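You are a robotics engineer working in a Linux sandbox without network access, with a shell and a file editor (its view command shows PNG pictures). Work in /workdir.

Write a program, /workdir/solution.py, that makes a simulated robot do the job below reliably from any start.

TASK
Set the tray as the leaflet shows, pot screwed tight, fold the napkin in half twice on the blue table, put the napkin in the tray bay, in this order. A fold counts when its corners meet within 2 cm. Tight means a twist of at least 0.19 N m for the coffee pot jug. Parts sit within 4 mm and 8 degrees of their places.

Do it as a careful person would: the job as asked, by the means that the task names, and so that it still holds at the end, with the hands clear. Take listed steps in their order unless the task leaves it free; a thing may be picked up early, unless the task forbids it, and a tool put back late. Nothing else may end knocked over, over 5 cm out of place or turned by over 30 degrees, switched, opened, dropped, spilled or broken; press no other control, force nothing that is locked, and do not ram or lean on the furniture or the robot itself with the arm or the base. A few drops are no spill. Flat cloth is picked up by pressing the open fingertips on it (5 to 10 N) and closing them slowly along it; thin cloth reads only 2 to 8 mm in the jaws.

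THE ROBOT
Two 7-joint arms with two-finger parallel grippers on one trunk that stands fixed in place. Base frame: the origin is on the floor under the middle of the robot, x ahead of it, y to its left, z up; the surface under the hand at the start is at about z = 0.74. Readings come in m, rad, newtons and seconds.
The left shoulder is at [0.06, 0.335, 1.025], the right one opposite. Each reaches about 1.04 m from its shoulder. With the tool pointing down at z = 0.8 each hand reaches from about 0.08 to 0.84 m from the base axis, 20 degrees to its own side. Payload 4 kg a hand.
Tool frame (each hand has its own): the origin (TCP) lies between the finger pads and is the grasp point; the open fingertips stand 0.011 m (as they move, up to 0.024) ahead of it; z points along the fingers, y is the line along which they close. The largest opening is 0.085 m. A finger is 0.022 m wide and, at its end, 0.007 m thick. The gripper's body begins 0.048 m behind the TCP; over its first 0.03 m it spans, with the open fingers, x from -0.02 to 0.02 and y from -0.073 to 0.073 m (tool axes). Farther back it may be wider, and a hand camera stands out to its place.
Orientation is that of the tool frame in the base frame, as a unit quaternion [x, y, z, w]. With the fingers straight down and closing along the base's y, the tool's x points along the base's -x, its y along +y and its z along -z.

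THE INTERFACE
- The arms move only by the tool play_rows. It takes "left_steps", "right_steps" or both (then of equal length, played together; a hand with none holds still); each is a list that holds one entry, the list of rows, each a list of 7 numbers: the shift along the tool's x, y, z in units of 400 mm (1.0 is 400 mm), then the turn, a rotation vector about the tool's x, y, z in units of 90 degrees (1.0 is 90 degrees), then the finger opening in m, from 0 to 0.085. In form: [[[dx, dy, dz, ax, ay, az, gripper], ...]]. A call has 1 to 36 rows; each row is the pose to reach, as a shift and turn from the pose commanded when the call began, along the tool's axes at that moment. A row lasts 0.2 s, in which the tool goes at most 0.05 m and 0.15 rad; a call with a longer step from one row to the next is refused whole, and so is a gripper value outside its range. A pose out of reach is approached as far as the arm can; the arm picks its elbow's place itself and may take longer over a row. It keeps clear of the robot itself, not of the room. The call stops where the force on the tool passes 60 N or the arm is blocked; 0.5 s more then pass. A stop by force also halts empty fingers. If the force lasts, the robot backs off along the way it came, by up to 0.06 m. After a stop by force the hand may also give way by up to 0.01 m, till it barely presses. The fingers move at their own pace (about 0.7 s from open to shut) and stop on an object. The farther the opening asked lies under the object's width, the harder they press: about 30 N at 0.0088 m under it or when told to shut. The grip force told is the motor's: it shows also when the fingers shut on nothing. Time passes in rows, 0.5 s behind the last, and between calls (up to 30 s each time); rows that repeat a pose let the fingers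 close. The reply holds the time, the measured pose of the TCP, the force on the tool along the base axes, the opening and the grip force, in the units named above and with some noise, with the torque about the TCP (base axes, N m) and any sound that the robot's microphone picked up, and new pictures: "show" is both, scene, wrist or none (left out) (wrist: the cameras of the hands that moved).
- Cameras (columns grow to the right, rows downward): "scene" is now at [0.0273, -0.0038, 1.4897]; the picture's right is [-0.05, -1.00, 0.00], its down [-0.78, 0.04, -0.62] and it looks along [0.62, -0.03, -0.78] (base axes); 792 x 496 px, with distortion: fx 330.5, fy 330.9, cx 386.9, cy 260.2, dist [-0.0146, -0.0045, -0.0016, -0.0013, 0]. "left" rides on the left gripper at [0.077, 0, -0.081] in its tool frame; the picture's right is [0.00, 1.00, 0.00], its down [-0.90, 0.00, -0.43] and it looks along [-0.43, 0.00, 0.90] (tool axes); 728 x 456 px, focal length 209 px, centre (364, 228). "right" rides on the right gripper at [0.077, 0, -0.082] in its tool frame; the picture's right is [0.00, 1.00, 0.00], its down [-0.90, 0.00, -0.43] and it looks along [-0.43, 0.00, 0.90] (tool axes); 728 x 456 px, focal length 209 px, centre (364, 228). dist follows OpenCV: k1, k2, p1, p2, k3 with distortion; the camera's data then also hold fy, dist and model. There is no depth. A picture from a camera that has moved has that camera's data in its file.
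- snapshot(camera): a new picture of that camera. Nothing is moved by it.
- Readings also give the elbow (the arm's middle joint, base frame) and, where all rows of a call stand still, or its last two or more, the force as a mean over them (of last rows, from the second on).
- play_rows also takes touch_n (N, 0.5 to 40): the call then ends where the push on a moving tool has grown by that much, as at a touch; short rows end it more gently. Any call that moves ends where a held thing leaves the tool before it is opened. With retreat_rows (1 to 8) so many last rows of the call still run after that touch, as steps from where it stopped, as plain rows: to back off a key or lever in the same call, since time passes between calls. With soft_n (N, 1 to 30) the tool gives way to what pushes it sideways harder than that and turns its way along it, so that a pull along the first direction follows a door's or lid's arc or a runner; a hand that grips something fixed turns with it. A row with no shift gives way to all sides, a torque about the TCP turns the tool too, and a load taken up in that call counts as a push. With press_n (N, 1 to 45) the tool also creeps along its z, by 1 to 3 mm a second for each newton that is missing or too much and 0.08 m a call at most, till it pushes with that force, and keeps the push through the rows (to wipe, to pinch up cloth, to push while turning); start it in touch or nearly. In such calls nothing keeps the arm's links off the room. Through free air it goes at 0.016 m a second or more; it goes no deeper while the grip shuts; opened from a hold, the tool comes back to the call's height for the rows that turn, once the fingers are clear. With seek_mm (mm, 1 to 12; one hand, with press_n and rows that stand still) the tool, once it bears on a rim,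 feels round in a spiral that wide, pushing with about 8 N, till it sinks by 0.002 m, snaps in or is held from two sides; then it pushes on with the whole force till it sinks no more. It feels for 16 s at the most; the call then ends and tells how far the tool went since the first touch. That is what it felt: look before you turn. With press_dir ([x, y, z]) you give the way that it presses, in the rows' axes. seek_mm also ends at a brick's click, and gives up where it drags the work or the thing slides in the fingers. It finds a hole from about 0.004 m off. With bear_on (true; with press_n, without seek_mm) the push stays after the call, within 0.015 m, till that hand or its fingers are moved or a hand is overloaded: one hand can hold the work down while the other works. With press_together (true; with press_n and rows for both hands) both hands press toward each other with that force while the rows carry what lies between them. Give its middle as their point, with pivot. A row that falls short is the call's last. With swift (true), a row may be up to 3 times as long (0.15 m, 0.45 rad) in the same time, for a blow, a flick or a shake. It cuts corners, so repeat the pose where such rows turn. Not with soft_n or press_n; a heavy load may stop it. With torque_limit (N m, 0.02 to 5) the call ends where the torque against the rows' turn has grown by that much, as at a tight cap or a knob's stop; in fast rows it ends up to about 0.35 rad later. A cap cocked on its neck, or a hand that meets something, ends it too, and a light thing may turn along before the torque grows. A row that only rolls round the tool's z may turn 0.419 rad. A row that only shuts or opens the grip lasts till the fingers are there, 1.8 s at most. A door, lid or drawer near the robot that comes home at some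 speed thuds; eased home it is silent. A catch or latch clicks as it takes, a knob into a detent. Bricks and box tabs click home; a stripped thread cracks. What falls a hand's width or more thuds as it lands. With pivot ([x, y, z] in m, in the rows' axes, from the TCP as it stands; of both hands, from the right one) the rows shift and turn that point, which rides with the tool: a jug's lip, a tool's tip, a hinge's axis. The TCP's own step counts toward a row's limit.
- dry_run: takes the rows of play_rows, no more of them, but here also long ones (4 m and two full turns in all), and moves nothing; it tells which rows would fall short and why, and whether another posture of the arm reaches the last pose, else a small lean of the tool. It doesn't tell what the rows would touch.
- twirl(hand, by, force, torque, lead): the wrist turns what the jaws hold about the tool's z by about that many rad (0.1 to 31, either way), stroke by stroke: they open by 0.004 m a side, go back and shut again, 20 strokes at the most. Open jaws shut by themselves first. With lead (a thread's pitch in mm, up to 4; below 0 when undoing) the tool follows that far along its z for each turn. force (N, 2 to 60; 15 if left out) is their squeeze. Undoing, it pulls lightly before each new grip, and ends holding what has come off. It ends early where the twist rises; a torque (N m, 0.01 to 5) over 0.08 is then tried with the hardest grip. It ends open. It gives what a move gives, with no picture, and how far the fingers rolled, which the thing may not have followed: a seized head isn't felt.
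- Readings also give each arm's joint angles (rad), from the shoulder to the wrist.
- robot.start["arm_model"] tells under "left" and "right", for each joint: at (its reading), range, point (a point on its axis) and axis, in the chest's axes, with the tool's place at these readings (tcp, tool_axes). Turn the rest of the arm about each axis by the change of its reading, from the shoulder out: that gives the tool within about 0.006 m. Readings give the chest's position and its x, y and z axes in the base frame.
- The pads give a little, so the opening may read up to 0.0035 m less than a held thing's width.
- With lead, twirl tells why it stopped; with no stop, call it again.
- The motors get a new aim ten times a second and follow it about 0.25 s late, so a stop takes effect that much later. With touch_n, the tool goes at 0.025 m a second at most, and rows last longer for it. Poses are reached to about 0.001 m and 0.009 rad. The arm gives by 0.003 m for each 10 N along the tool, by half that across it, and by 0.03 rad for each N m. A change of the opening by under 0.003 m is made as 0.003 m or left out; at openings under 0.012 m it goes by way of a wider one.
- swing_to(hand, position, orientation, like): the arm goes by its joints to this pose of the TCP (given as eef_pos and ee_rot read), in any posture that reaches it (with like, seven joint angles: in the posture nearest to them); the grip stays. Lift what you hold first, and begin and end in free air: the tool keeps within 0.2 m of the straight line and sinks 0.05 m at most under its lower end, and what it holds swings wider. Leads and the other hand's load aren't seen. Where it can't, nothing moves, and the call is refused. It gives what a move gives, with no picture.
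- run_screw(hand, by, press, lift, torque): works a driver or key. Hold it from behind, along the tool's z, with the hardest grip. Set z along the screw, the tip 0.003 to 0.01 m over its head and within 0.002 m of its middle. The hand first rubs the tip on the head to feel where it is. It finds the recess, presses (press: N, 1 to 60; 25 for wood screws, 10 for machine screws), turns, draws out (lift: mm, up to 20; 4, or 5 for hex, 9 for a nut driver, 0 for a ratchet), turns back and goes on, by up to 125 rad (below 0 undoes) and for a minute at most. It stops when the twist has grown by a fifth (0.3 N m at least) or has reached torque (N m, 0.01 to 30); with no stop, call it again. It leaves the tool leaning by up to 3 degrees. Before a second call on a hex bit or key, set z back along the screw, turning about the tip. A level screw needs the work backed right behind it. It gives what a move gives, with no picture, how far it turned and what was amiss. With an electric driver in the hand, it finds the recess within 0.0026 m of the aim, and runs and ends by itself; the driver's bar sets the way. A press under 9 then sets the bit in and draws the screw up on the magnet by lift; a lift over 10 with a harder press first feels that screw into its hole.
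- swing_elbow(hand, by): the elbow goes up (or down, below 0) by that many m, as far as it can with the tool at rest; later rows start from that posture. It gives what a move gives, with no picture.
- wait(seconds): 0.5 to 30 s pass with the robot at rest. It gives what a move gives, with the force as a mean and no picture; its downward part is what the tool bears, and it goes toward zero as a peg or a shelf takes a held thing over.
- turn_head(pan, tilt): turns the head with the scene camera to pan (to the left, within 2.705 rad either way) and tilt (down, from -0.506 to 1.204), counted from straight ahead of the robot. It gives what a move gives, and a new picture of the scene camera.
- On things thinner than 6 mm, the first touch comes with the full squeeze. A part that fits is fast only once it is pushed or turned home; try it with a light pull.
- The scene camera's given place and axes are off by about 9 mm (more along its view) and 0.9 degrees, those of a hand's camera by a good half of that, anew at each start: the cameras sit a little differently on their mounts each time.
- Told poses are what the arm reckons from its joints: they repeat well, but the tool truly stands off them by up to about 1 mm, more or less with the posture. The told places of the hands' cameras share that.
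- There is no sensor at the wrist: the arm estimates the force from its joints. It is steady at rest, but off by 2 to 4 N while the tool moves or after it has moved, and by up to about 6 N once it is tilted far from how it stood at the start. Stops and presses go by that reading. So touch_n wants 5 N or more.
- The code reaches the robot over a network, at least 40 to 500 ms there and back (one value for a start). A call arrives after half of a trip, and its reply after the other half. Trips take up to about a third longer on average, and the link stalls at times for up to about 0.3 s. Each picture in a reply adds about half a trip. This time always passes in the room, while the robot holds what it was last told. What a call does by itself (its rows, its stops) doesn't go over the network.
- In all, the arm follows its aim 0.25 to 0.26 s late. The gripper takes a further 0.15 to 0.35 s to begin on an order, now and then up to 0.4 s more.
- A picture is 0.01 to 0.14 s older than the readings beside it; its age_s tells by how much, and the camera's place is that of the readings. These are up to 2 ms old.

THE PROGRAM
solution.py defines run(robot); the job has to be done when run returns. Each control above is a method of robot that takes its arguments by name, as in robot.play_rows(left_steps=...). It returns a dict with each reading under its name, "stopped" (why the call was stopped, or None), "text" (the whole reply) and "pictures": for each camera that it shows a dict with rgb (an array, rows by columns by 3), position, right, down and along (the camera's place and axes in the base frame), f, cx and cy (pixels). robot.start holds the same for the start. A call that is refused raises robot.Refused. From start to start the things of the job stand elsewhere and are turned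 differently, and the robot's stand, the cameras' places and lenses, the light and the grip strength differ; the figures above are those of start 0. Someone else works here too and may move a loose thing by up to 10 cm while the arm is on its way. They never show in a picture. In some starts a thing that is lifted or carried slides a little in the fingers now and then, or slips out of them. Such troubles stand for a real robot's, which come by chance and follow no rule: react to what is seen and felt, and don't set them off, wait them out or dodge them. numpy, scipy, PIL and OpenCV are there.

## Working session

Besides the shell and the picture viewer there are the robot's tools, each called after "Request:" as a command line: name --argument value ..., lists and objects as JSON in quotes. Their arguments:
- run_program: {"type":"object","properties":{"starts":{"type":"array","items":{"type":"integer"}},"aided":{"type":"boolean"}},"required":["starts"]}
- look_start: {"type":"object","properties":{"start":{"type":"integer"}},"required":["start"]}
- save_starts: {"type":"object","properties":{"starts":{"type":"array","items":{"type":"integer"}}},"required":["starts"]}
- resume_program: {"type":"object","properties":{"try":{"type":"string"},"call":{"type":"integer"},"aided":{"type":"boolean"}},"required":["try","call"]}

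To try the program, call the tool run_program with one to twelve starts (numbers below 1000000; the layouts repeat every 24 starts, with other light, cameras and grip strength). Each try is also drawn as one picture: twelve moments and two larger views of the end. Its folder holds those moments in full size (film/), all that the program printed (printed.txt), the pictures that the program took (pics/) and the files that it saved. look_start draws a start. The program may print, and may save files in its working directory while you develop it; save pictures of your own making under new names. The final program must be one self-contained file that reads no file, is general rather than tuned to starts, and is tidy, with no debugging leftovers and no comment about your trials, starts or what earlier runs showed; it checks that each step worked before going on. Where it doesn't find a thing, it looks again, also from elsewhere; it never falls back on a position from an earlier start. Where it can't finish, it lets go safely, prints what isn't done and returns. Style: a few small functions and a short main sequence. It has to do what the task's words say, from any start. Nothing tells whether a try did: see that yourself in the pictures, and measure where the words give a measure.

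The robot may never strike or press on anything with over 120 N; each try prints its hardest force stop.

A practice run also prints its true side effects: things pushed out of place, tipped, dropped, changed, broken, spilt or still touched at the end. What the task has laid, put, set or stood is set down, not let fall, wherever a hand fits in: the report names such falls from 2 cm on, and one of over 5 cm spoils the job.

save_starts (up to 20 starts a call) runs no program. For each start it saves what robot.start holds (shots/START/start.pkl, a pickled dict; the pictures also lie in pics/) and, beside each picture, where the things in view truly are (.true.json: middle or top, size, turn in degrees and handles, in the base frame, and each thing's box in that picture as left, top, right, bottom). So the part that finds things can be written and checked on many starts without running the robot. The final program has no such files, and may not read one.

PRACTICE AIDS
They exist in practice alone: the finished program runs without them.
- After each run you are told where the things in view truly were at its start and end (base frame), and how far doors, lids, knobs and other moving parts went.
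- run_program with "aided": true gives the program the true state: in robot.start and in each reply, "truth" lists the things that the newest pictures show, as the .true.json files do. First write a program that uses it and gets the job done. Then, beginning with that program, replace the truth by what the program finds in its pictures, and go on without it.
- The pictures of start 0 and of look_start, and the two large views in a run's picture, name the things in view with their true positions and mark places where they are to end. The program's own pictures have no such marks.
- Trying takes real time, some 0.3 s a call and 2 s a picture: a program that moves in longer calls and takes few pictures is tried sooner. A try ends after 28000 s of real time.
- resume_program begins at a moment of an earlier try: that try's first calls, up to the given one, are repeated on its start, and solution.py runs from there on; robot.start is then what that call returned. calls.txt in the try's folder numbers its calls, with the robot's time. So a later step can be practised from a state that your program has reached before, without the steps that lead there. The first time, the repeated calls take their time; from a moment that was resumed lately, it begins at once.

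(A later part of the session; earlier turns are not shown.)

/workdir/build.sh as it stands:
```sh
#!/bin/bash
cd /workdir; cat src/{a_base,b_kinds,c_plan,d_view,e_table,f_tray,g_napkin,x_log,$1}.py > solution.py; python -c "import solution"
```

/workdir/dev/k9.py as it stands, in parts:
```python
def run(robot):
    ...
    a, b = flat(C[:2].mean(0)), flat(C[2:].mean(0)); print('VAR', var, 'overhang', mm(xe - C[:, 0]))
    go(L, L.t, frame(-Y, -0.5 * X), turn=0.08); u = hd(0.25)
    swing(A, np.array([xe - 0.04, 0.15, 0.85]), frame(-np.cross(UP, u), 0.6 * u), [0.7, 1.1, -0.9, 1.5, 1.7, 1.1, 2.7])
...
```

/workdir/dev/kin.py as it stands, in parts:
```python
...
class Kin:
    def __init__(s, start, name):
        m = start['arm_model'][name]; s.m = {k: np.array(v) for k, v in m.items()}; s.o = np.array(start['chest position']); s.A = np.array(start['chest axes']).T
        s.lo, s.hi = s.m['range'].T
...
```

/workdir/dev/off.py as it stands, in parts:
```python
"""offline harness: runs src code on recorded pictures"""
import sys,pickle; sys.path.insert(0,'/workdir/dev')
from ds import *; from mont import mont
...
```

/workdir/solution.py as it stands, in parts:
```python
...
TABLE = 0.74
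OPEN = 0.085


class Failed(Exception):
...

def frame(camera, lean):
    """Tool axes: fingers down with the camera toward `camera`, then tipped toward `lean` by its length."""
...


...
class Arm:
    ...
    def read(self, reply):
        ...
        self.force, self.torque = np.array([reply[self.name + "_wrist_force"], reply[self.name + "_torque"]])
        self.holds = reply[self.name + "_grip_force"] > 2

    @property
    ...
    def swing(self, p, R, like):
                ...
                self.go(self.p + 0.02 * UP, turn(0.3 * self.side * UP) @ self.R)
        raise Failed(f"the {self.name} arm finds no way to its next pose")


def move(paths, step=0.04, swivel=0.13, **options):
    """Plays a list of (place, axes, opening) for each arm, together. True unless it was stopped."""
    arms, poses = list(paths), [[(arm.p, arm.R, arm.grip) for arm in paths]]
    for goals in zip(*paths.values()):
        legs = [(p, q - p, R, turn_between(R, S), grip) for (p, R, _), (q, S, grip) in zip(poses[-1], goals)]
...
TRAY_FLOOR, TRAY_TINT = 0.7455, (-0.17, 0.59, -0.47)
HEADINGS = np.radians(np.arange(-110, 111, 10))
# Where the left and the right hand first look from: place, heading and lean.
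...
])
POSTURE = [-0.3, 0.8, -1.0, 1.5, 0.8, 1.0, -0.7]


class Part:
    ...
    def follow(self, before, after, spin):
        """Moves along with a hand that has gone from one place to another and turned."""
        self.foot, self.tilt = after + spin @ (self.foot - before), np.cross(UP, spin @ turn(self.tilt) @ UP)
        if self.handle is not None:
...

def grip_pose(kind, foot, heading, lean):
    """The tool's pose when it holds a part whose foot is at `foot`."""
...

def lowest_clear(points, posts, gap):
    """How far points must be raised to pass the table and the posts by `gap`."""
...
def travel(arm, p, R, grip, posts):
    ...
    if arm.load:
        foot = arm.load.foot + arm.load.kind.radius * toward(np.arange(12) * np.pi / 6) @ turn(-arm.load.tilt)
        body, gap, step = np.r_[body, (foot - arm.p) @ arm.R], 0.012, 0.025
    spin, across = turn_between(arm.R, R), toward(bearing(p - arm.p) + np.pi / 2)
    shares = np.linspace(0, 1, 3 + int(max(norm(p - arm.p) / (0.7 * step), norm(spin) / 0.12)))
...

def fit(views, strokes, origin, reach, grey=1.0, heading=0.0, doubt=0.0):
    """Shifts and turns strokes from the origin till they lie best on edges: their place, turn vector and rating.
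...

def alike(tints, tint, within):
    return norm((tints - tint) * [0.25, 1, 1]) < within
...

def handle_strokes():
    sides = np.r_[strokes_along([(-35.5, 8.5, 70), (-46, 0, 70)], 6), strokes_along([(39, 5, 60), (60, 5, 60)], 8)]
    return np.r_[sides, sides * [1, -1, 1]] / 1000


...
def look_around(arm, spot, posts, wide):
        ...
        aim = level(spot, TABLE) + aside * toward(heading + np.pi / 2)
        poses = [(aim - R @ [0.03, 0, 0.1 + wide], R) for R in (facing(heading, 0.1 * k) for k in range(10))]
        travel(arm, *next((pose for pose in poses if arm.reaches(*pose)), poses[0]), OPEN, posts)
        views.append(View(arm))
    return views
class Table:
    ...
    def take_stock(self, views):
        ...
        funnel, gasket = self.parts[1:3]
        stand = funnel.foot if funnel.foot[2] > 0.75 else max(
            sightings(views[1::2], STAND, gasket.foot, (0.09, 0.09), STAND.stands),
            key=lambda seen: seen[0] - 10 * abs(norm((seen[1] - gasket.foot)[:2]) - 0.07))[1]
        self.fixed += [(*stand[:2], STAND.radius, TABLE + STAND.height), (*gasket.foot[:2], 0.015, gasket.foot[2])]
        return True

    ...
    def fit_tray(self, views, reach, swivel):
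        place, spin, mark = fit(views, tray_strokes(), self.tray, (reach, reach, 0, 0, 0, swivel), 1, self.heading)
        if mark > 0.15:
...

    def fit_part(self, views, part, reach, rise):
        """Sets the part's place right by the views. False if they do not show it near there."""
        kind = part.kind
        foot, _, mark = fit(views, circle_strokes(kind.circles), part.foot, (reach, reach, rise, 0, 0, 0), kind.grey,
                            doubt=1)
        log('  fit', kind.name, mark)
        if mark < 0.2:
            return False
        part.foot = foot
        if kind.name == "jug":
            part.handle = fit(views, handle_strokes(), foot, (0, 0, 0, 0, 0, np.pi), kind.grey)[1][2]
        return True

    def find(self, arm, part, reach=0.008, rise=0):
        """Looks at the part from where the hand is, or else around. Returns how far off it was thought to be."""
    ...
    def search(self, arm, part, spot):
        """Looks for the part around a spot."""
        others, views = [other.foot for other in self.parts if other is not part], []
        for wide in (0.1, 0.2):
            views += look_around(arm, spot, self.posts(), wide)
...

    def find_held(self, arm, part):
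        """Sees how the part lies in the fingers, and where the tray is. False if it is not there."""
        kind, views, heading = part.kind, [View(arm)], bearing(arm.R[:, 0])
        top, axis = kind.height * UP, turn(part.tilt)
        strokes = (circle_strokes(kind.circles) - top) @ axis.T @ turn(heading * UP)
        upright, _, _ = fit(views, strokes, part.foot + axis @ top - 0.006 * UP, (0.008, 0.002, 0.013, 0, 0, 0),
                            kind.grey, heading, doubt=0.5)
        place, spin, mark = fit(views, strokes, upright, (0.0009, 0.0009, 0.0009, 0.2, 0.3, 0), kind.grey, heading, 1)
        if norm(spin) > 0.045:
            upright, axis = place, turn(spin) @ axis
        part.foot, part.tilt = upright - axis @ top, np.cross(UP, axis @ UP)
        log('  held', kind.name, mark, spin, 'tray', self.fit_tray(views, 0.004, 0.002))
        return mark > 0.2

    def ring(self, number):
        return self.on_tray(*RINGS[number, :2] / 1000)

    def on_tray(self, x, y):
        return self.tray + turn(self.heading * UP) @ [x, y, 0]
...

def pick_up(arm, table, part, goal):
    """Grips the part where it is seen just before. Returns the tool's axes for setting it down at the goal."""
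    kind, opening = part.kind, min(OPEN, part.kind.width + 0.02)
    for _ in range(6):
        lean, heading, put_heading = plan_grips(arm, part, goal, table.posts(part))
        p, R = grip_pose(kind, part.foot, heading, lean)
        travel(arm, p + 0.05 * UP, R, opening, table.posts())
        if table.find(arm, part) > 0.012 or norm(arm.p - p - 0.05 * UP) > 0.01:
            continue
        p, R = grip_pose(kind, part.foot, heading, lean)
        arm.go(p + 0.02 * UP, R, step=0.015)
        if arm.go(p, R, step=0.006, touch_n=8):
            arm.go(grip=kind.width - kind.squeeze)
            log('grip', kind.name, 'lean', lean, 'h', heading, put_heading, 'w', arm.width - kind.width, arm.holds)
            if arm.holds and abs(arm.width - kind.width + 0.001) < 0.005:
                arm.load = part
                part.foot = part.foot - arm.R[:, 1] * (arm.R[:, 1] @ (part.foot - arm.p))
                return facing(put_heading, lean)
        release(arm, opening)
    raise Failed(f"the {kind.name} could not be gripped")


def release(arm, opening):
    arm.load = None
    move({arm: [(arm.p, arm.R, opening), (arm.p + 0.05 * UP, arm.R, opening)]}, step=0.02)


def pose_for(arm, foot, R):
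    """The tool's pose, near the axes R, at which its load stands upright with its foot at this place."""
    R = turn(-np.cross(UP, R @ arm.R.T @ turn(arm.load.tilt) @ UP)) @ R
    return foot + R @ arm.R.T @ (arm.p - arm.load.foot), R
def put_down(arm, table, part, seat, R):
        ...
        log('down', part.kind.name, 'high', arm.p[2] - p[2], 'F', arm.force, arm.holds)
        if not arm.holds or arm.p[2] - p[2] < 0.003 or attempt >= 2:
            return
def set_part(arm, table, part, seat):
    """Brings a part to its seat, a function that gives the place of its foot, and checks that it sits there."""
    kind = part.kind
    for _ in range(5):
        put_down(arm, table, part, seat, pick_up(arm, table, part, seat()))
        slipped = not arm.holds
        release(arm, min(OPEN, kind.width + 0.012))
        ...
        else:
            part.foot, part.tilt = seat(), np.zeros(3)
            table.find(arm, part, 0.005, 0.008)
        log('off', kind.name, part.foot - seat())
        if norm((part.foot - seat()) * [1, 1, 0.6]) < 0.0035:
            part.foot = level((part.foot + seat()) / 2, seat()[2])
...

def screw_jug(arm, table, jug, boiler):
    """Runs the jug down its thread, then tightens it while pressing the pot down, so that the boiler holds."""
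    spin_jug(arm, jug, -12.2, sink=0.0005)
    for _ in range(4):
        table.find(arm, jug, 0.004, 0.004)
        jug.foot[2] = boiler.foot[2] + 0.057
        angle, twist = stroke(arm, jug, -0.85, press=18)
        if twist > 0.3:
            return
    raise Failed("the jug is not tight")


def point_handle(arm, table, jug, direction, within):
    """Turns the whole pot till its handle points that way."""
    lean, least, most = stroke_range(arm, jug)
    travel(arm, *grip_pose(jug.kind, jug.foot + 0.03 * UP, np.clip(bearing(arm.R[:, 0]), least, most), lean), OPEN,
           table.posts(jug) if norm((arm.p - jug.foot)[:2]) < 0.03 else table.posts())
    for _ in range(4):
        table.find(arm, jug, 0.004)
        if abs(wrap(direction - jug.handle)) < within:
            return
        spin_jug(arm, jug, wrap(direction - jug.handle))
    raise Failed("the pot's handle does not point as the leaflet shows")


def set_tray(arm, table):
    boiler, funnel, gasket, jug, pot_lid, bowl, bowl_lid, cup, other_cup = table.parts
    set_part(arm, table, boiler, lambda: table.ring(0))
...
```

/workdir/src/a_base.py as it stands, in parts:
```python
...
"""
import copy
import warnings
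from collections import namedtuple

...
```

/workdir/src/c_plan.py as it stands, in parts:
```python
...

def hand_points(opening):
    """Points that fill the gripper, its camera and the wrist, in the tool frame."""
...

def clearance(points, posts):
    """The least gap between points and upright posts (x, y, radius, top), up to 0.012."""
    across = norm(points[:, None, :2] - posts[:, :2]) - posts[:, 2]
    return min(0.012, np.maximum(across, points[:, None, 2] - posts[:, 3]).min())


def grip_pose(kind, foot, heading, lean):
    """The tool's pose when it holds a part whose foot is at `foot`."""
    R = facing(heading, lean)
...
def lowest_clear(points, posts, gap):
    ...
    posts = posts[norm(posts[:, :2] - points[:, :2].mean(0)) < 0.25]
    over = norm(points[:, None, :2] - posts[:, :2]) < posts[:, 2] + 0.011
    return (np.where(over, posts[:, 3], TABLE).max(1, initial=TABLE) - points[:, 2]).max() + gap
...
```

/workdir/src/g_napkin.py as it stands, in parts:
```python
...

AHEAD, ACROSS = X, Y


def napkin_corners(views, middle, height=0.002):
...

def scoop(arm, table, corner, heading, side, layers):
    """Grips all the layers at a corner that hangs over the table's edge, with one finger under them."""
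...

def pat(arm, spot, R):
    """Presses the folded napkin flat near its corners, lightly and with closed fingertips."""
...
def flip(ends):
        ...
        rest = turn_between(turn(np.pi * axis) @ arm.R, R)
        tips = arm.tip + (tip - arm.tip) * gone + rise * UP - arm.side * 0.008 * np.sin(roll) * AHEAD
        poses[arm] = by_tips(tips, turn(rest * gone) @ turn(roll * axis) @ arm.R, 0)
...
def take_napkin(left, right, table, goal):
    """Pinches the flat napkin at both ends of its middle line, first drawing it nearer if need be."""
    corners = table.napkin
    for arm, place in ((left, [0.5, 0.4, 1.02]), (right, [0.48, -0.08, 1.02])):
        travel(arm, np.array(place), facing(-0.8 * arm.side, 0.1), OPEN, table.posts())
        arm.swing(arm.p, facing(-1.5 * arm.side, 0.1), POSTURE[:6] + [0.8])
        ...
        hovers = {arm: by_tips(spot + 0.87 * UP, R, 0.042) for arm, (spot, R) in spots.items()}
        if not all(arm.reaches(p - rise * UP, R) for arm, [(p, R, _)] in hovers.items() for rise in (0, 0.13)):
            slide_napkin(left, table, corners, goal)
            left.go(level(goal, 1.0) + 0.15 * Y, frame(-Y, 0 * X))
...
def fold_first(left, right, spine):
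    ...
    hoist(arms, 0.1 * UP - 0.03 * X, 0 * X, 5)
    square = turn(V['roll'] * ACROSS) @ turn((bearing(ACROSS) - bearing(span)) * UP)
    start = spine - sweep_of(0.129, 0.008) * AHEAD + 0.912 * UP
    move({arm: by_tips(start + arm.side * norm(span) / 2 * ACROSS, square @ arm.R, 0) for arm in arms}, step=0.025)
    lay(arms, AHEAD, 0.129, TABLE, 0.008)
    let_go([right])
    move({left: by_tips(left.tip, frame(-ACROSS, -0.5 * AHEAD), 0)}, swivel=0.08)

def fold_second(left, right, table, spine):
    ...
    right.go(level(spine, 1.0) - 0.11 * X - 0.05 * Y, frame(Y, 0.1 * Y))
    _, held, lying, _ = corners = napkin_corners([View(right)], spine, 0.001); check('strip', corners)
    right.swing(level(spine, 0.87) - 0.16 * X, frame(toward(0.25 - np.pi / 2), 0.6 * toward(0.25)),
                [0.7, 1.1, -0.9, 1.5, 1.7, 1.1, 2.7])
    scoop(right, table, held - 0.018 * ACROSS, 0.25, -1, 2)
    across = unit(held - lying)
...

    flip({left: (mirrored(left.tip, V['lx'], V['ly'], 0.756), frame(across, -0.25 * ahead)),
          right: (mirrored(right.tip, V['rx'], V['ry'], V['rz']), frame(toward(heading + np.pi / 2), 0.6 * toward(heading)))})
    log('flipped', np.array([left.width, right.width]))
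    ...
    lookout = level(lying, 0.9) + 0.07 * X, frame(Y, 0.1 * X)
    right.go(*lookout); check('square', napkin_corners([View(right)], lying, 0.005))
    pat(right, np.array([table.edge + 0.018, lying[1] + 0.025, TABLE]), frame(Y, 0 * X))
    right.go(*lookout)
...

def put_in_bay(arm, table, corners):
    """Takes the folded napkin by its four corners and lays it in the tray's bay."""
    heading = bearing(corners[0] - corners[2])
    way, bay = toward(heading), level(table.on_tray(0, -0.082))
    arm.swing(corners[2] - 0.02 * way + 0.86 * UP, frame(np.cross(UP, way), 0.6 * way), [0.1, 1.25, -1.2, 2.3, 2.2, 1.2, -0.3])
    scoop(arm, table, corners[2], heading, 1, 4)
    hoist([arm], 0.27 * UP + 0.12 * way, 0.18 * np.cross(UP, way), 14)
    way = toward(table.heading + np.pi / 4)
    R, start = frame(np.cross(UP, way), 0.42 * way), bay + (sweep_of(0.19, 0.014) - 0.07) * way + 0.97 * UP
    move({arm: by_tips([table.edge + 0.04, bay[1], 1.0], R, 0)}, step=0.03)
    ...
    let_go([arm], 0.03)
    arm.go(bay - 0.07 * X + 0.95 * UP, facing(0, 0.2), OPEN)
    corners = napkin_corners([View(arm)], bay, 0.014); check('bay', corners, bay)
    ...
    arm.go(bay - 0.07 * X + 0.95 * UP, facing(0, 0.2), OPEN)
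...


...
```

```bash
cd /workdir && python - <<'E'
import pickle
s=pickle.load(open('shots/0/start.pkl','rb'))
print([j['range'] for j in s['arm_model']['right']['joints']] if isinstance(s['arm_model']['right'],dict) and 'joints' in s['arm_model']['right'] else str(s['arm_model']['right'])[:600])
def sub(f,*pairs):
    s=open(f'src/{f}.py').read()
    for a,b in zip(pairs[::2],pairs[1::2]):
        assert s.count(a)==1,(f,a,s.count(a)); s=s.replace(a,b)
    open(f'src/{f}.py','w').write(s)
open('dev/sub.py','w').write('''def sub(f,*pairs):
    s=open(f'/workdir/src/{f}.py').read()
    for a,b in zip(pairs[::2],pairs[1::2]):
        assert s.count(a)==1,(f,a,s.count(a)); s=s.replace(a,b)
    open(f'/workdir/src/{f}.py','w').write(s)
def swap(f,start,end,new):
    s=open(f'/workdir/src/{f}.py').read(); a=s.index(start); b=s.index(end,a+1) if end else len(s)
    open(f'/workdir/src/{f}.py','w').write(s[:a]+new+s[b:])
''')
E
python - <<'E'
import sys; sys.path.insert(0,'/workdir/dev')
from sub import *
sub('a_base','''def frame(camera, lean):''','''def tilt_of(axis):
    """The turn vector that takes the vertical to this axis."""
    return np.cross(UP, axis) / np.sinc(np.arccos(min(axis[2], 1)) / np.pi)


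def frame(camera, lean):''',
'''        self.holds = reply[self.name + "_grip_force"] > 2
''','''        self.holds, self.joints = reply[self.name + "_grip_force"] > 2, reply[self.name + "_joint angles"]
''',
'''        raise Failed(f"the {self.name} arm finds no way to its next pose")
''','''        raise Failed(f"the {self.name} arm finds no way to its next pose")

    def unwind(self):
        """Rises and swings back to its usual posture, with the elbow out."""
        self.go(np.array([min(self.p[0], 0.6), self.p[1], max(self.p[2], 1.0)]) * [0, 0, 1] + level(self.p))
        self.swing(np.array([0.5, 0.3 * self.side, 1.02]), facing(0, 0.2), POSTURE)
'''.replace("np.array([min(self.p[0], 0.6), self.p[1], max(self.p[2], 1.0)]) * [0, 0, 1] + level(self.p)","level(self.p, max(self.p[2], 1.0))"),
'''OPEN = 0.085
''','''OPEN = 0.085
POSTURE = [-0.3, 0.8, -1.0, 1.5, 0.8, 1.0, -0.7]
''')
sub('b_kinds','''POSTURE = [-0.3, 0.8, -1.0, 1.5, 0.8, 1.0, -0.7]
''','','np.cross(UP, spin @ turn(self.tilt) @ UP)','tilt_of(spin @ turn(self.tilt) @ UP)',
'HEADINGS = np.radians(np.arange(-110, 111, 10))','HEADINGS = np.radians(np.arange(-180, 180, 10))')
swap('c_plan','def grip_pose(','def lowest_clear(','''def grip_pose(kind, foot, heading, lean, tilt=(0, 0, 0)):
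    """The tool's pose when it holds a part whose foot is at `foot`; heading and lean count as if that stood upright."""
    R = turn(tilt) @ facing(heading, lean)
    height = kind.low + 0.008 * np.cos(lean) + 0.011 * np.sin(lean)
    return foot + turn(tilt) @ (height * UP) - R[:, 2] * (tip_reach(kind.width) - 0.008), R


def rate_grip(arm, p, R, opening, posts):
    """How good a grip is: in reach also when raised, clear of other things, level and not far from straight ahead."""
    points, aside = p + hand_points(min(OPEN, opening)) @ R.T, abs(wrap(bearing(R[:, 0]) - bearing(p - arm.shoulder)))
    if not (arm.reaches(p, R) and arm.reaches(p + 0.05 * UP, R)) or points[:, 2].min() < TABLE:
        return -1.0
    return clearance(points, posts) - 0.002 * aside - 0.02 * (abs(bearing(R[:, 0])) > 1.93) - 0.1 * abs(R[2, 1])


def clear_of_handle(heading, handle):
    """Whether jaws that close across the heading miss the jug's handle and spout."""
    return handle is None or abs(wrap(handle - heading, np.pi)) < 0.9


def plan_grips(arm, part, goal, posts):
    """The lean, and the headings for picking up and for setting down, that leave the most room."""
    plans, kind = [], part.kind
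    for lean in np.arange(max(kind.lean, norm(part.tilt) - 0.6), 1.35, 0.1):
        pick = max((rate_grip(arm, *grip_pose(kind, part.foot, h, lean, part.tilt), kind.width + 0.02, posts), h)
                   for h in HEADINGS if clear_of_handle(h, part.handle))
        put = max((rate_grip(arm, *grip_pose(kind, goal, h, lean), kind.width + 0.012, posts), h) for h in HEADINGS)
        plans.append((pick[0] + put[0] + min(pick[0], put[0]) - 0.015 * lean, lean, pick[1], put[1]))
    if not plans or max(plans)[0] < -0.5:
        raise Failed(f"the {kind.name} lies so that it cannot be gripped")
    return max(plans)[1:]


''')
sub('c_plan','''        foot = arm.load.foot + arm.load.kind.radius * toward(np.arange(12) * np.pi / 6) @ turn(-arm.load.tilt)
        body, gap, step = np.r_[body, (foot - arm.p) @ arm.R], 0.012, 0.025
''','''        rim = arm.load.kind.radius * toward(np.arange(12) * np.pi / 6)
        rims = arm.load.foot + np.r_[rim, rim + arm.load.kind.height * UP] @ turn(-arm.load.tilt)
        body, gap, step = np.r_[body, (rims - arm.p) @ arm.R], 0.012, 0.025
''')
swap('d_view','def fit(','def alike(','''def fit(views, strokes, origin, axes, reach, grey=1.0, doubt=0.0):
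    """Shifts and turns strokes from the origin till they lie best on edges: their place, turn vector and rating.

    The strokes and the reach (three shifts, three turns) count in the given axes.
    """
    def merit(poses):
        points = origin + (poses[:, None, :3] + strokes.reshape(-1, 3) @ turn(-poses[:, 3:])) @ axes.T
        return rate(views, points.reshape(len(poses), -1, 2, 3), grey) - doubt * abs(poses) @ [2, 2, 1, 0.2, 0.2, 0.15]

    steps = np.repeat([0.001, 0.02], 3)
    pose, mark = climb(merit, lattice(0, reach, steps).reshape(-1, 6), 0.8 * np.minimum(steps, reach))
    return origin + axes @ pose[:3], axes @ pose[3:], mark


''')
sub('e_table','fit(views, tray_strokes(), self.tray, (reach, reach, 0, 0, 0, swivel), 1, self.heading)','fit(views, tray_strokes(), self.tray, turn(self.heading * UP), (reach, reach, 0, 0, 0, swivel))',
'for k in range(10))]','for k in range(7))]',
'''        travel(arm, *next((pose for pose in poses if arm.reaches(*pose)), poses[0]), OPEN, posts)
''','''        poses += [(poses[-1][0] - 0.02 * k * toward(heading), poses[-1][1]) for k in range(15)]
        travel(arm, *next((pose for pose in poses if arm.reaches(*pose)), poses[0]), OPEN, posts)
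''')
swap('e_table','    def fit_part(','    def find(','''    def fit_part(self, views, part, reach, rise):
        """Sets the part's place right by the views. False if they do not show it near there."""
        kind, strokes = part.kind, circle_strokes(part.kind.circles) @ turn(-part.tilt)
        foot, _, mark = fit(views, strokes, part.foot, np.eye(3), (reach, reach, rise, 0, 0, 0), kind.grey, doubt=1)
        log('  fit', kind.name, mark)
        if mark < 0.2:
            return False
        part.foot = foot
        if kind.name == "jug" and norm(part.tilt) < 0.6:
            fit_handle(views, part)
        return True

''')
sub('e_table','''def handle_strokes():
    sides = np.r_[strokes_along([(-35.5, 8.5, 70), (-46, 0, 70)], 6), strokes_along([(39, 5, 60), (60, 5, 60)], 8)]
    return np.r_[sides, sides * [1, -1, 1]] / 1000
''','''def fit_handle(views, jug):
    """Sees where the jug's handle and spout point, favouring the bearing that they were thought to have."""
    sides = np.r_[strokes_along([(-35.5, 8.5, 70), (-46, 0, 70)], 6), strokes_along([(39, 5, 60), (60, 5, 60)], 8)]
    known, before = jug.handle is not None, jug.handle or 0.0
    axes = turn(jug.tilt) @ turn(before * UP)
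    _, spin, mark = fit(views, np.r_[sides, sides * [1, -1, 1]] / 1000, jug.foot, axes, (0, 0, 0, 0, 0, np.pi),
                        jug.kind.grey, doubt=1.5 * known)
    jug.handle = before + spin @ axes[:, 2]
    log('  handle', mark, np.degrees(wrap(before)), np.degrees(wrap(jug.handle)), [t['yaw'] for t in LAST['truth'] if 'jug' in t['name']])
''','''        others, views = [other.foot for other in self.parts if other is not part], []
''','''        others, views = [other.foot for other in self.parts if other is not part] + [self.stand], []
''','''        stand = funnel.foot if funnel''','''        stand = funnel.foot if funnel''',
'''        self.fixed += [(*stand[:2], STAND.radius, TABLE + STAND.height), (*gasket.foot[:2], 0.015, gasket.foot[2])]
''','''        self.stand = level(stand, TABLE)
        self.fixed += [(*stand[:2], STAND.radius, TABLE + STAND.height), (*gasket.foot[:2], 0.015, gasket.foot[2])]
''','''                part.foot = foot
                if self.fit_part(views, part, 0.003, 0.005):''','''                part.foot, part.tilt, part.handle = foot, np.zeros(3), None
                if self.fit_part(views, part, 0.003, 0.005):''')
swap('e_table','    def find_held(','    def ring(','''    def find_held(self, arm, part):
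        """Sees how the part lies in the fingers, and where the tray is. False if it is not there."""
        kind, views, axes = part.kind, [View(arm)], turn(bearing(arm.R[:, 0]) * UP)
        top, tipped = kind.height * UP, turn(part.tilt)
        strokes = (circle_strokes(kind.circles) - top) @ tipped.T @ axes
        upright, _, _ = fit(views, strokes, part.foot + tipped @ top - 0.006 * UP, axes, (0.008, 0.002, 0.013, 0, 0, 0),
                            kind.grey, doubt=0.5)
        place, spin, mark = fit(views, strokes, upright, axes, (0.0009, 0.0009, 0.0009, 0.2, 0.3, 0), kind.grey, doubt=1)
        if norm(spin) > 0.045:
            upright, tipped = place, turn(spin) @ tipped
        part.foot, part.tilt = upright - tipped @ top, tilt_of(tipped @ UP)
        log('  held', kind.name, mark, spin, 'tray', self.fit_tray(views, 0.004, 0.002))
        return mark > 0.2

    def bay(self):
        return self.on_tray(0, -0.082)

''')
swap('f_tray','def pick_up(','def release(','''def pick_up(arm, table, part, goal):
    """Grips the part where it is seen just before. Returns the tool's axes for setting it down at the goal."""
    kind, opening = part.kind, min(OPEN, part.kind.width + 0.02)
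    for _ in range(6):
        if arm.joints[5] < 0.1:
            arm.unwind()
        lean, heading, put_heading = plan_grips(arm, part, goal, table.posts(part))
        p, R = grip_pose(kind, part.foot, heading, lean, part.tilt)
        travel(arm, p + 0.05 * UP, R, opening, table.posts())
        if norm(arm.p - p - 0.05 * UP) > 0.02:
            arm.unwind()
        elif table.find(arm, part) < 0.012 and norm(arm.p - p - 0.05 * UP) < 0.02:
            p, R = grip_pose(kind, part.foot, heading, lean, part.tilt)
            arm.go(p + 0.02 * UP, R, step=0.015)
            if arm.go(p, R, step=0.006, touch_n=8):
                arm.go(grip=kind.width - kind.squeeze)
                log('grip', kind.name, 'lean', lean, 'h', heading, put_heading, 'w', arm.width - kind.width, arm.holds)
                if arm.holds and abs(arm.width - kind.width + 0.001) < 0.005:
                    arm.load = part
                    part.foot = part.foot - arm.R[:, 1] * (arm.R[:, 1] @ (part.foot - arm.p))
                    return facing(put_heading, lean)
            release(arm, opening)
    raise Failed(f"the {kind.name} could not be gripped")


''')
sub('f_tray','R = turn(-np.cross(UP, R @ arm.R.T @ turn(arm.load.tilt) @ UP)) @ R','R = turn(-tilt_of(R @ arm.R.T @ turn(arm.load.tilt) @ UP)) @ R',
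'''        if not arm.holds or arm.p[2] - p[2] < 0.003 or attempt >= 2:''','''        if not arm.holds or arm.p[2] - p[2] < (0.007 if part.kind.name == "funnel" else 0.003) or attempt >= 2:''',
'''        put_down(arm, table, part, seat, pick_up(arm, table, part, seat()))
''','''        goal = seat if norm(part.tilt) < 0.6 else table.bay
        put_down(arm, table, part, goal, pick_up(arm, table, part, goal()))
''','''            part.foot, part.tilt = seat(), np.zeros(3)''','''            part.foot, part.tilt = goal(), np.zeros(3)''',
'''    for _ in range(5):
        goal''','''    for _ in range(7):
        goal''',
'''        if norm((part.foot - seat()) * [1, 1, 0.6]) < 0.0035:''','''        if norm((part.foot - seat()) * [1, 1, 0.6]) < 0.0035 and norm(part.tilt) < 0.1:''',
'''"""Brings a part to its seat, a function that gives the place of its foot, and checks that it sits there."""''',
'''"""Brings a part to its seat, a function that gives the place of its foot, and checks that it sits there.

    A part that has fallen over is first stood up in the empty bay.
    """''')
swap('f_tray','def screw_jug(','def set_tray(','''def screw_jug(arm, table, jug, boiler):
    """Runs the jug down its thread, then tightens it while pressing the pot down, so that the boiler holds."""
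    spin_jug(arm, jug, -12.2, sink=0.0005)
    firm_strokes = 0
    for _ in range(6):
        table.fit_part([View(arm)], jug, 0.003, 0.003)
        jug.foot = level((jug.foot + table.ring(0)) / 2, boiler.foot[2] + 0.057)
        firm_strokes += stroke(arm, jug, -0.8, press=18)[1] > 0.28
        if firm_strokes == 2:
            return
    raise Failed("the jug is not tight")


def point_handle(arm, table, jug, direction, within):
    """Turns the whole pot till its handle points that way."""
    lean, least, most = stroke_range(arm, jug)
    if norm((arm.p - jug.foot)[:2]) > 0.03:
        travel(arm, *grip_pose(jug.kind, jug.foot + 0.03 * UP, (least + most) / 2, lean), OPEN, table.posts())
    for _ in range(4):
        fit_handle([View(arm)], jug)
        if abs(wrap(direction - jug.handle)) < within:
            return
        spin_jug(arm, jug, wrap(direction - jug.handle))
    raise Failed("the pot's handle does not point as the leaflet shows")


''')
swap('f_tray','def set_tray(',None,'''def set_pot(arm, table):
    boiler, funnel, gasket, jug, lid = table.parts[:5]
    set_part(arm, table, boiler, lambda: table.ring(0))
    set_part(arm, table, funnel, lambda: boiler.foot + 0.016 * UP)
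    set_part(arm, table, gasket, lambda: boiler.foot + 0.0635 * UP)
    set_part(arm, table, jug, lambda: boiler.foot + 0.062 * UP)
    screw_jug(arm, table, jug, boiler)
    point_handle(arm, table, jug, table.heading, 0.4)
    set_part(arm, table, lid, lambda: jug.foot + 0.064 * UP)


def set_china(arm, table):
    """Sets the sugar bowl and the cups; only then may the pot's handle point over the bowl."""
    jug, _, bowl, lid, cup, other_cup = table.parts[3:]
    set_part(arm, table, bowl, lambda: table.ring(1))
    set_part(arm, table, lid, lambda: bowl.foot + 0.029 * UP)
    set_part(arm, table, cup, lambda: table.ring(2))
    set_part(arm, table, other_cup, lambda: table.ring(3))
    point_handle(arm, table, jug, table.heading - np.pi / 2, 0.07)


''')
E
python - <<'E'
import sys; sys.path.insert(0,'/workdir/dev')
from sub import *
s=open('/workdir/src/g_napkin.py').read()
s=s.replace('''AHEAD, ACROSS = X, Y

''','')
open('/workdir/src/g_napkin.py','w').write(s)
swap('g_napkin','def scoop(','def pat(','''def scoop(arm, edge, y, heading, side, layers):
    """Grips all the layers of cloth that hang over the table's edge at this y, with one finger under them."""
    way = toward(heading)
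    R = frame(side * np.cross(UP, way), 0.6 * way)
    across = R[:, 1] * np.sign(R[2, 1])
    under = np.array([edge - 0.002 - 0.011 * abs(way[1]), y, TABLE])
    out, low, high, half = under - 0.045 * way, -0.03 * UP, 0.005 * UP, across * OPEN / 2
    move({arm: by_tips(out + 0.02 * UP + half, R, OPEN)})
    for further in (0.002, 0.007, 0.012):
        bite = under + high + (0.002 * layers + further) * way
        tips = np.r_[line(arm.tip - half, out + low, 3), line(out + low, under + low, 3),
                     line(under + low, under + high, 5), line(under + high, bite, 3)]
        move({arm: by_tips(tips + half, R, OPEN)})
        widths = np.r_[np.linspace(0.075, 0.012, 8), 0, 0]
        move({arm: by_tips(bite + np.outer([OPEN, *widths[:-1]], across / 2), R, widths)})
        log('scooped', np.array([arm.width]))
        if arm.width > 0.0007 * layers:
            return
        widths = line(0.003, OPEN, 8)
        move({arm: by_tips(bite + np.outer(widths, across / 2), R, widths) + by_tips(under + high + half, R, OPEN)})
    raise Failed("the napkin's corners could not be gripped")


''')
sub('g_napkin','np.sin(roll) * AHEAD','np.sin(roll) * X',
"square = turn(V['roll'] * ACROSS) @ turn((bearing(ACROSS) - bearing(span)) * UP)","square = turn(0.15 * Y) @ turn((np.pi / 2 - bearing(span)) * UP)",
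"sweep_of(0.129, 0.008) * AHEAD","sweep_of(0.129, 0.008) * X","norm(span) / 2 * ACROSS","norm(span) / 2 * Y","lay(arms, AHEAD,","lay(arms, X,","frame(-ACROSS, -0.5 * AHEAD)","frame(-Y, -0.5 * X)",
"    scoop(right, table, held - 0.018 * ACROSS, 0.25, -1, 2)","    scoop(right, table.edge, held[1] - 0.014, 0.25, -1, 2)",
"V['lx'], V['ly'], 0.756","0.001, 0.006, 0.756","V['rx'], V['ry'], V['rz']","0.006, 0.001, 0.754",
"check('strip', corners)\n","check('strip', corners)\n    check_size(corners, 0.303, 0.15, \"the napkin's first fold has gone awry\")\n".replace("0.303, 0.15","0.15, 0.303"),
"    right.go(*lookout); check('square', napkin_corners([View(right)], lying, 0.005))\n","",
"level(table.on_tray(0, -0.082))","level(table.bay())",
"scoop(arm, table, corners[2], heading, 1, 4)","scoop(arm, table.edge, corners[2, 1] + 0.018, heading, 1, 4)",
"(sweep_of(0.19, 0.014) - 0.07)","(sweep_of(0.19, 0.014) - 0.073)",
'''    arm.go(bay - 0.07 * X + 0.95 * UP, facing(0, 0.2), OPEN)
    corners = napkin_corners([View(arm)], bay, 0.014); check('bay', corners, bay)
    pat(arm, level(corners[2], TRAY_FLOOR) + 0.035 * way, facing(0, 0.1))
    arm.go(bay - 0.07 * X + 0.95 * UP, facing(0, 0.2), OPEN)
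    corners = napkin_corners([View(arm)], bay, 0.014); check('bay', corners, bay)
''','''    pat(arm, table.bay() - 0.07 * way, facing(0, 0.1))
    arm.go(bay - 0.07 * X + 0.95 * UP, facing(0, 0.2), OPEN)
    corners = napkin_corners([View(arm)], bay, 0.014); check('bay', corners, bay)
    check_size(corners, 0.145, 0.145, "the napkin has come unfolded")
    if abs((corners - bay) @ turn(table.heading * UP)).max() > 0.108:
        raise Failed("the napkin lies partly outside the bay")
''',
'''        if not all(arm.reaches(p - rise * UP, R) for arm, [(p, R, _)] in hovers.items() for rise in (0, 0.13)):
''','''        if not all(arm.reaches(p - drop * UP, R) and clearance(p - drop * UP + hand_points(0.042) @ R.T, table.posts()) > 0.008
                   for arm, [(p, R, _)] in hovers.items() for drop in (0, 0.11)):
''')
swap('g_napkin','def serve_napkin(',None,'''def fold_napkin(left, right, table):
    """Folds the napkin twice, so that its corners end just over the table's front edge."""
    spine = np.array([table.edge + 0.114, max(table.tray[1] + 0.36, 0.16), 0])
    take_napkin(left, right, table, spine + 0.06 * X + 0.01 * Y)
    fold_first(left, right, spine)
    table.napkin = fold_second(left, right, table, spine)


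''')
sub('g_napkin','def put_in_bay(arm, table, corners):','def put_in_bay(arm, table):','''    heading = bearing(corners[0] - corners[2])
''','''    corners = table.napkin
    heading = bearing(corners[0] - corners[2])
''')
open('/workdir/src/h_main.py','w').write('''# ---------------------------------------------------------------- the job

def give_up(arm):
    """Sets down what the hand holds, lets go and draws back."""
    if arm.holds and arm.width > 0.001:
        arm.go(level(arm.p, min(arm.p[2], TABLE + 0.025)), touch_n=6)
    release(arm, OPEN)


def run(robot):
    left, right = Arm(robot, "left"), Arm(robot, "right")
    to_do = ["set the tray", "fold the napkin twice", "put the napkin in the bay"]
    try:
        table = Table(left, right)
        set_pot(right, table)
        set_china(right, table)
        to_do.pop(0)
        fold_napkin(left, right, table)
        to_do.pop(0)
        put_in_bay(right, table)
    except (Failed, robot.Refused) as trouble:
        give_up(left)
        give_up(right)
        print(f"Stopped: {trouble}. Not done: {', '.join(to_do)}.")
''')
open('/workdir/src/y_full.py','w').write('''_run, _take = run, Table.take_stock
def take(s, views):
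    r = _take(s, views); LAST['edge'] = getattr(s, 'edge', 0); log('stock', r, LAST['edge'] - s.tray[0] + 0.265); return r
Table.take_stock = take
def run(robot): _run(Spy(robot))
''')
q=open('/workdir/src/y_quick.py').read()
q=q.replace("STRIP_Y = 0.16\n","").replace("V = dict(over=0.021, roll=0.15, rx=0.006, ry=0.007, rz=0.754, lx=0.001, ly=0.008)","V = {}").replace("table.edge + 0.135 - V['over'] + 0.151 * AHEAD[1], STRIP_Y, 0","table.edge + 0.114, 0.16, 0").replace("corners = fold_second(","table.napkin = fold_second(").replace("put_in_bay(right, table, corners)","put_in_bay(right, table)")
open('/workdir/src/y_quick.py','w').write(q)
E
sed -i 's/g_napkin,x_log/g_napkin,h_main,x_log/' build.sh; ./build.sh y_full; grep -n "V\[\|AHEAD\|ACROSS\|STRIP" solution.py; python -m pyflakes solution.py 2>/dev/null | head; cat dev/q2.py
```

```text
{'at': [-0.56147, 0.68783, -1.09816, 1.40551, 0.60929, 1.4104, 2.60647], 'range': [[-3.05433, 3.05433], [-2.19911, 2.19911], [-3.05433, 3.05433], [0.03491, 2.53073], [-3.05433, 3.05433], [-2.04204, 2.04204], [-3.05433, 3.05433]], 'point': [[0.06, -0.33, -0.1284], [0.0571, -0.3346, 0.0], [0.1668, -0.4111, 0.1625], [0.2777, -0.4774, 0.3287], [0.4526, -0.3677, 0.2993], [0.5425, -0.3143, 0.2826], [0.5427, -0.314, 0.1151]], 'axis': [[0.0, 0.0, 1.0], [0.5324, 0.8465, 0.0], [-0.5374, 0.338, -0.7726], [-0.3399, 0.7516, 0.5653], [-0.8496, -0.5031, 0.1581], [-0.5095, 0.8605, 0.0001], [-0.0014, -0.001, 1
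from off import *; import time
G=src('a_base','b_kinds','c_plan','d_view','e_table'); G['log']=lambda *a:None; globals().update(G)
for run in RUNS[4+int(sys.argv[1])::2]:
    A=arms(run); R=[r for r in records(run) if r['tag']=='survey']; P={}; TT={}
    for r in R:
        for n,f,t in tparts(r): P[n,round(f[0],2),round(f[1],2)]=f,t
        for t in r['truth']: TT[t['name']]=t
    V=[View(A[r['cam']].at(r)) for r in R]; t0=time.time(); T=Table.__new__(Table); ok=T.take_stock(V); s=f"{run[5:]} {ok} {time.time()-t0:.0f}s"
    tr=np.array(TT['coffee tray']['centre']); s+=f" tray{mm((T.tray-tr)[:2],1)} {np.degrees(wrap(T.heading)):.1f}"
    if ok:
        s+=f" edge{mm(T.edge-tr[0]+.255,1)}"; t=TT['funnel rest']; c=np.array(t['centre'])-0.035*toward(np.radians(t['yaw'])); s+=f" stand{mm(np.array(T.fixed[-2][:2])-c[:2])} wall{mm(np.array(T.fixed[:-2])[:,0].min()-tr[0])}{len(T.fixed)}"
    for p in T.parts:
        f,t=min([v for k,v in P.items() if k[0]==p.kind.name],key=lambda v:norm(v[0]-p.foot)); s+=f" {p.kind.name[:3]}{mm(p.foot-f)}"
        if p.handle is not None: s+=f"h{np.degrees(wrap(p.handle-np.radians(t['yaw']))):.0f}"
    print(s,flush=True)
```

```bash
cd /workdir && python - <<'E'
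import sys; sys.path.insert(0,'/workdir/dev')
from sub import *
swap('c_plan','def clearance(','def grip_pose(','''def clearance(points, posts):
    """The least gap between points and upright posts (x, y, radius, top), up to 0.012."""
    points = points[points[:, 2] < posts[:, 3].max() + 0.012]
    across = distance.cdist(points[:, :2], posts[:, :2]) - posts[:, 2]
    return np.maximum(across, points[:, None, 2] - posts[:, 3]).min(initial=0.012)


''')
sub('c_plan','''    points = points[points[:, 2] < posts[:, 3].max() + 0.012]
''','','''    points, aside = p + hand_points(min(OPEN, opening)) @ R.T, abs(wrap(bearing(R[:, 0]) - bearing(p - arm.shoulder)))
''','''    points, aside = p + hand_points(min(OPEN, opening)) @ R.T, abs(wrap(bearing(R[:, 0]) - bearing(p - arm.shoulder)))
''','def hand_points(','@functools.lru_cache\ndef hand_points(',
'over = norm(points[:, None, :2] - posts[:, :2]) < posts[:, 2] + 0.011','over = distance.cdist(points[:, :2], posts[:, :2]) < posts[:, 2] + 0.011')
sub('a_base','import copy\n','import copy\nimport functools\n')
E
./build.sh y_full; cat > dev/q2.py <<'E'
from off import *; import time
G=src('a_base','b_kinds','c_plan','d_view','e_table','f_tray','g_napkin'); G['log']=lambda *a:None; G['LAST']={'truth':[]}; globals().update(G)
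for run in RUNS[4+int(sys.argv[1])::int(sys.argv[2])]:
    A=arms(run); R=[r for r in records(run) if r['tag']=='survey']; P={}; TT={}
    for r in R:
        for n,f,t in tparts(r): P[n,round(f[0],2),round(f[1],2)]=f,t
        for t in r['truth']: TT[t['name']]=t
    V=[View(A[r['cam']].at(r)) for r in R]; t0=time.time(); T=Table.__new__(Table); ok=T.take_stock(V); s=f"{run[5:]} {ok} {time.time()-t0:.0f}s"
    tr=np.array(TT['coffee tray']['centre']); s+=f" tray{mm((T.tray-tr)[:2],1)} {np.degrees(wrap(T.heading)):.1f}"
    if ok: s+=f" edge{mm(T.edge-tr[0]+.265,1)}"
    for p in T.parts:
        f,t=min([v for k,v in P.items() if k[0]==p.kind.name],key=lambda v:norm(v[0]-p.foot)); s+=f" {p.kind.name[:3]}{mm(p.foot-f)}"
        if p.handle is not None: s+=f"h{np.degrees(wrap(p.handle-np.radians(t['yaw']))):.0f}"
    print(s,flush=True)
    arm=Arm.__new__(Arm); arm.shoulder=np.array([.06,-.335,1.025]); t0=time.time()
    print([np.round(plan_grips(arm,p,T.ring(r)+z*UP,T.posts(p)),2).tolist() for p,r,z in zip(T.parts,[0,0,0,0,0,1,1,2,3],[0,.016,.06,.06,.12,0,.03,0,0])],round(time.time()-t0,1))
E
cd /workdir && (python dev/q2.py 0 8 & python dev/q2.py 4 8; wait)
```

```text
039_start3 True 5s tray[0.1 -0.4] 0.0 edge[-1.0] boi[2 1 0] fun[-0 -1 -0] gas[0 -1 0] jug[1 -1 0]h1 pot[0 -0 0] sug[0 1 0] bow[1 1 0] cup[1 -1 0] cup[0 -4 0]
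039_start0 True 5s tray[-0.2 0.4] 0.0 edge[-1.0] boi[1 2 0] fun[0 0 -0] gas[0 0 0] jug[1 0 0]h1 pot[0 1 0] sug[0 1 0] bow[0 1 0] cup[1 1 0] cup[1 0 0]
[[0.4, 0.52, 0.35], [0.2, 0.52, 0.35], [0.2, 0.7, 0.35], [0.2, 0.7, 0.35], [0.3, 0.52, 0.35], [0.4, 0.7, -0.87], [0.3, 0.7, 0.17], [0.3, 0.0, 0.35], [0.3, -0.35, 0.17]] 3.5
040_start12 True 5s tray[-1.4 -0.4] 0.1 edge[-1.0] boi[-1 -1 0] fun[-0 -0 -0] gas[-1 -0 0] jug[-0 -0 0]h-0 pot[-1 -1 0] sug[-1 -1 0] bow[-1 -0 0] cup[-1 -1 0] cup[-0 -0 0]
[[0.3, 0.35, 0.17], [0.2, -0.17, 0.17], [0.2, -1.22, 0.17], [0.2, 0.87, 0.17], [0.2, 0.35, 0.17], [0.4, 0.7, -0.87], [0.3, 0.35, 0.0], [0.3, -0.35, 0.17], [0.3, -0.52, 0.0]] 4.6
040_start17 True 5s tray[0.7 -0.6] -0.0 edge[-2.0] boi[2 0 0] fun[1 0 -0] gas[1 -0 0] jug[2 1 0]h-0 pot[2 -0 0] sug[3 -1 0] bow[2 -1 0] cup[1 0 0] cup[0 1 0]
[[0.3, 0.35, 0.17], [0.2, 0.35, 0.17], [0.2, 1.05, 0.17], [0.2, 0.87, 0.17], [0.2, 0.52, 0.17], [0.6, 0.7, -0.87], [0.3, 0.7, 0.17], [0.3, -0.17, 0.35], [0.3, -0.52, 0.17]] 5.0
[[0.5, 0.52, 0.35], [0.2, 0.35, 0.35], [0.2, 0.87, 0.35], [0.2, 0.87, 0.35], [0.2, 0.52, 0.35], [0.4, 0.87, -0.87], [0.3, 0.52, 0.17], [0.3, 0.0, 0.35], [0.3, -0.35, 0.17]] 2.9
040_start7 True 5s tray[-0.7 -1.6] -0.0 edge[1.0] boi[-0 -2 0] fun[0 -1 -1] gas[0 -1 0] jug[0 -2 0]h0 pot[0 -1 0] sug[-0 -1 0] bow[-0 -2 0] cup[0 -1 0] cup[-0 -2 0]
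[[0.4, 0.52, 0.35], [0.2, 0.52, 0.35], [0.2, 0.87, 0.35], [0.2, 0.87, 0.35], [0.2, 0.7, 0.35], [0.6, 0.7, -0.87], [0.3, 0.87, 0.35], [0.3, 0.0, 0.52], [0.3, -0.35, 0.35]] 3.7
```

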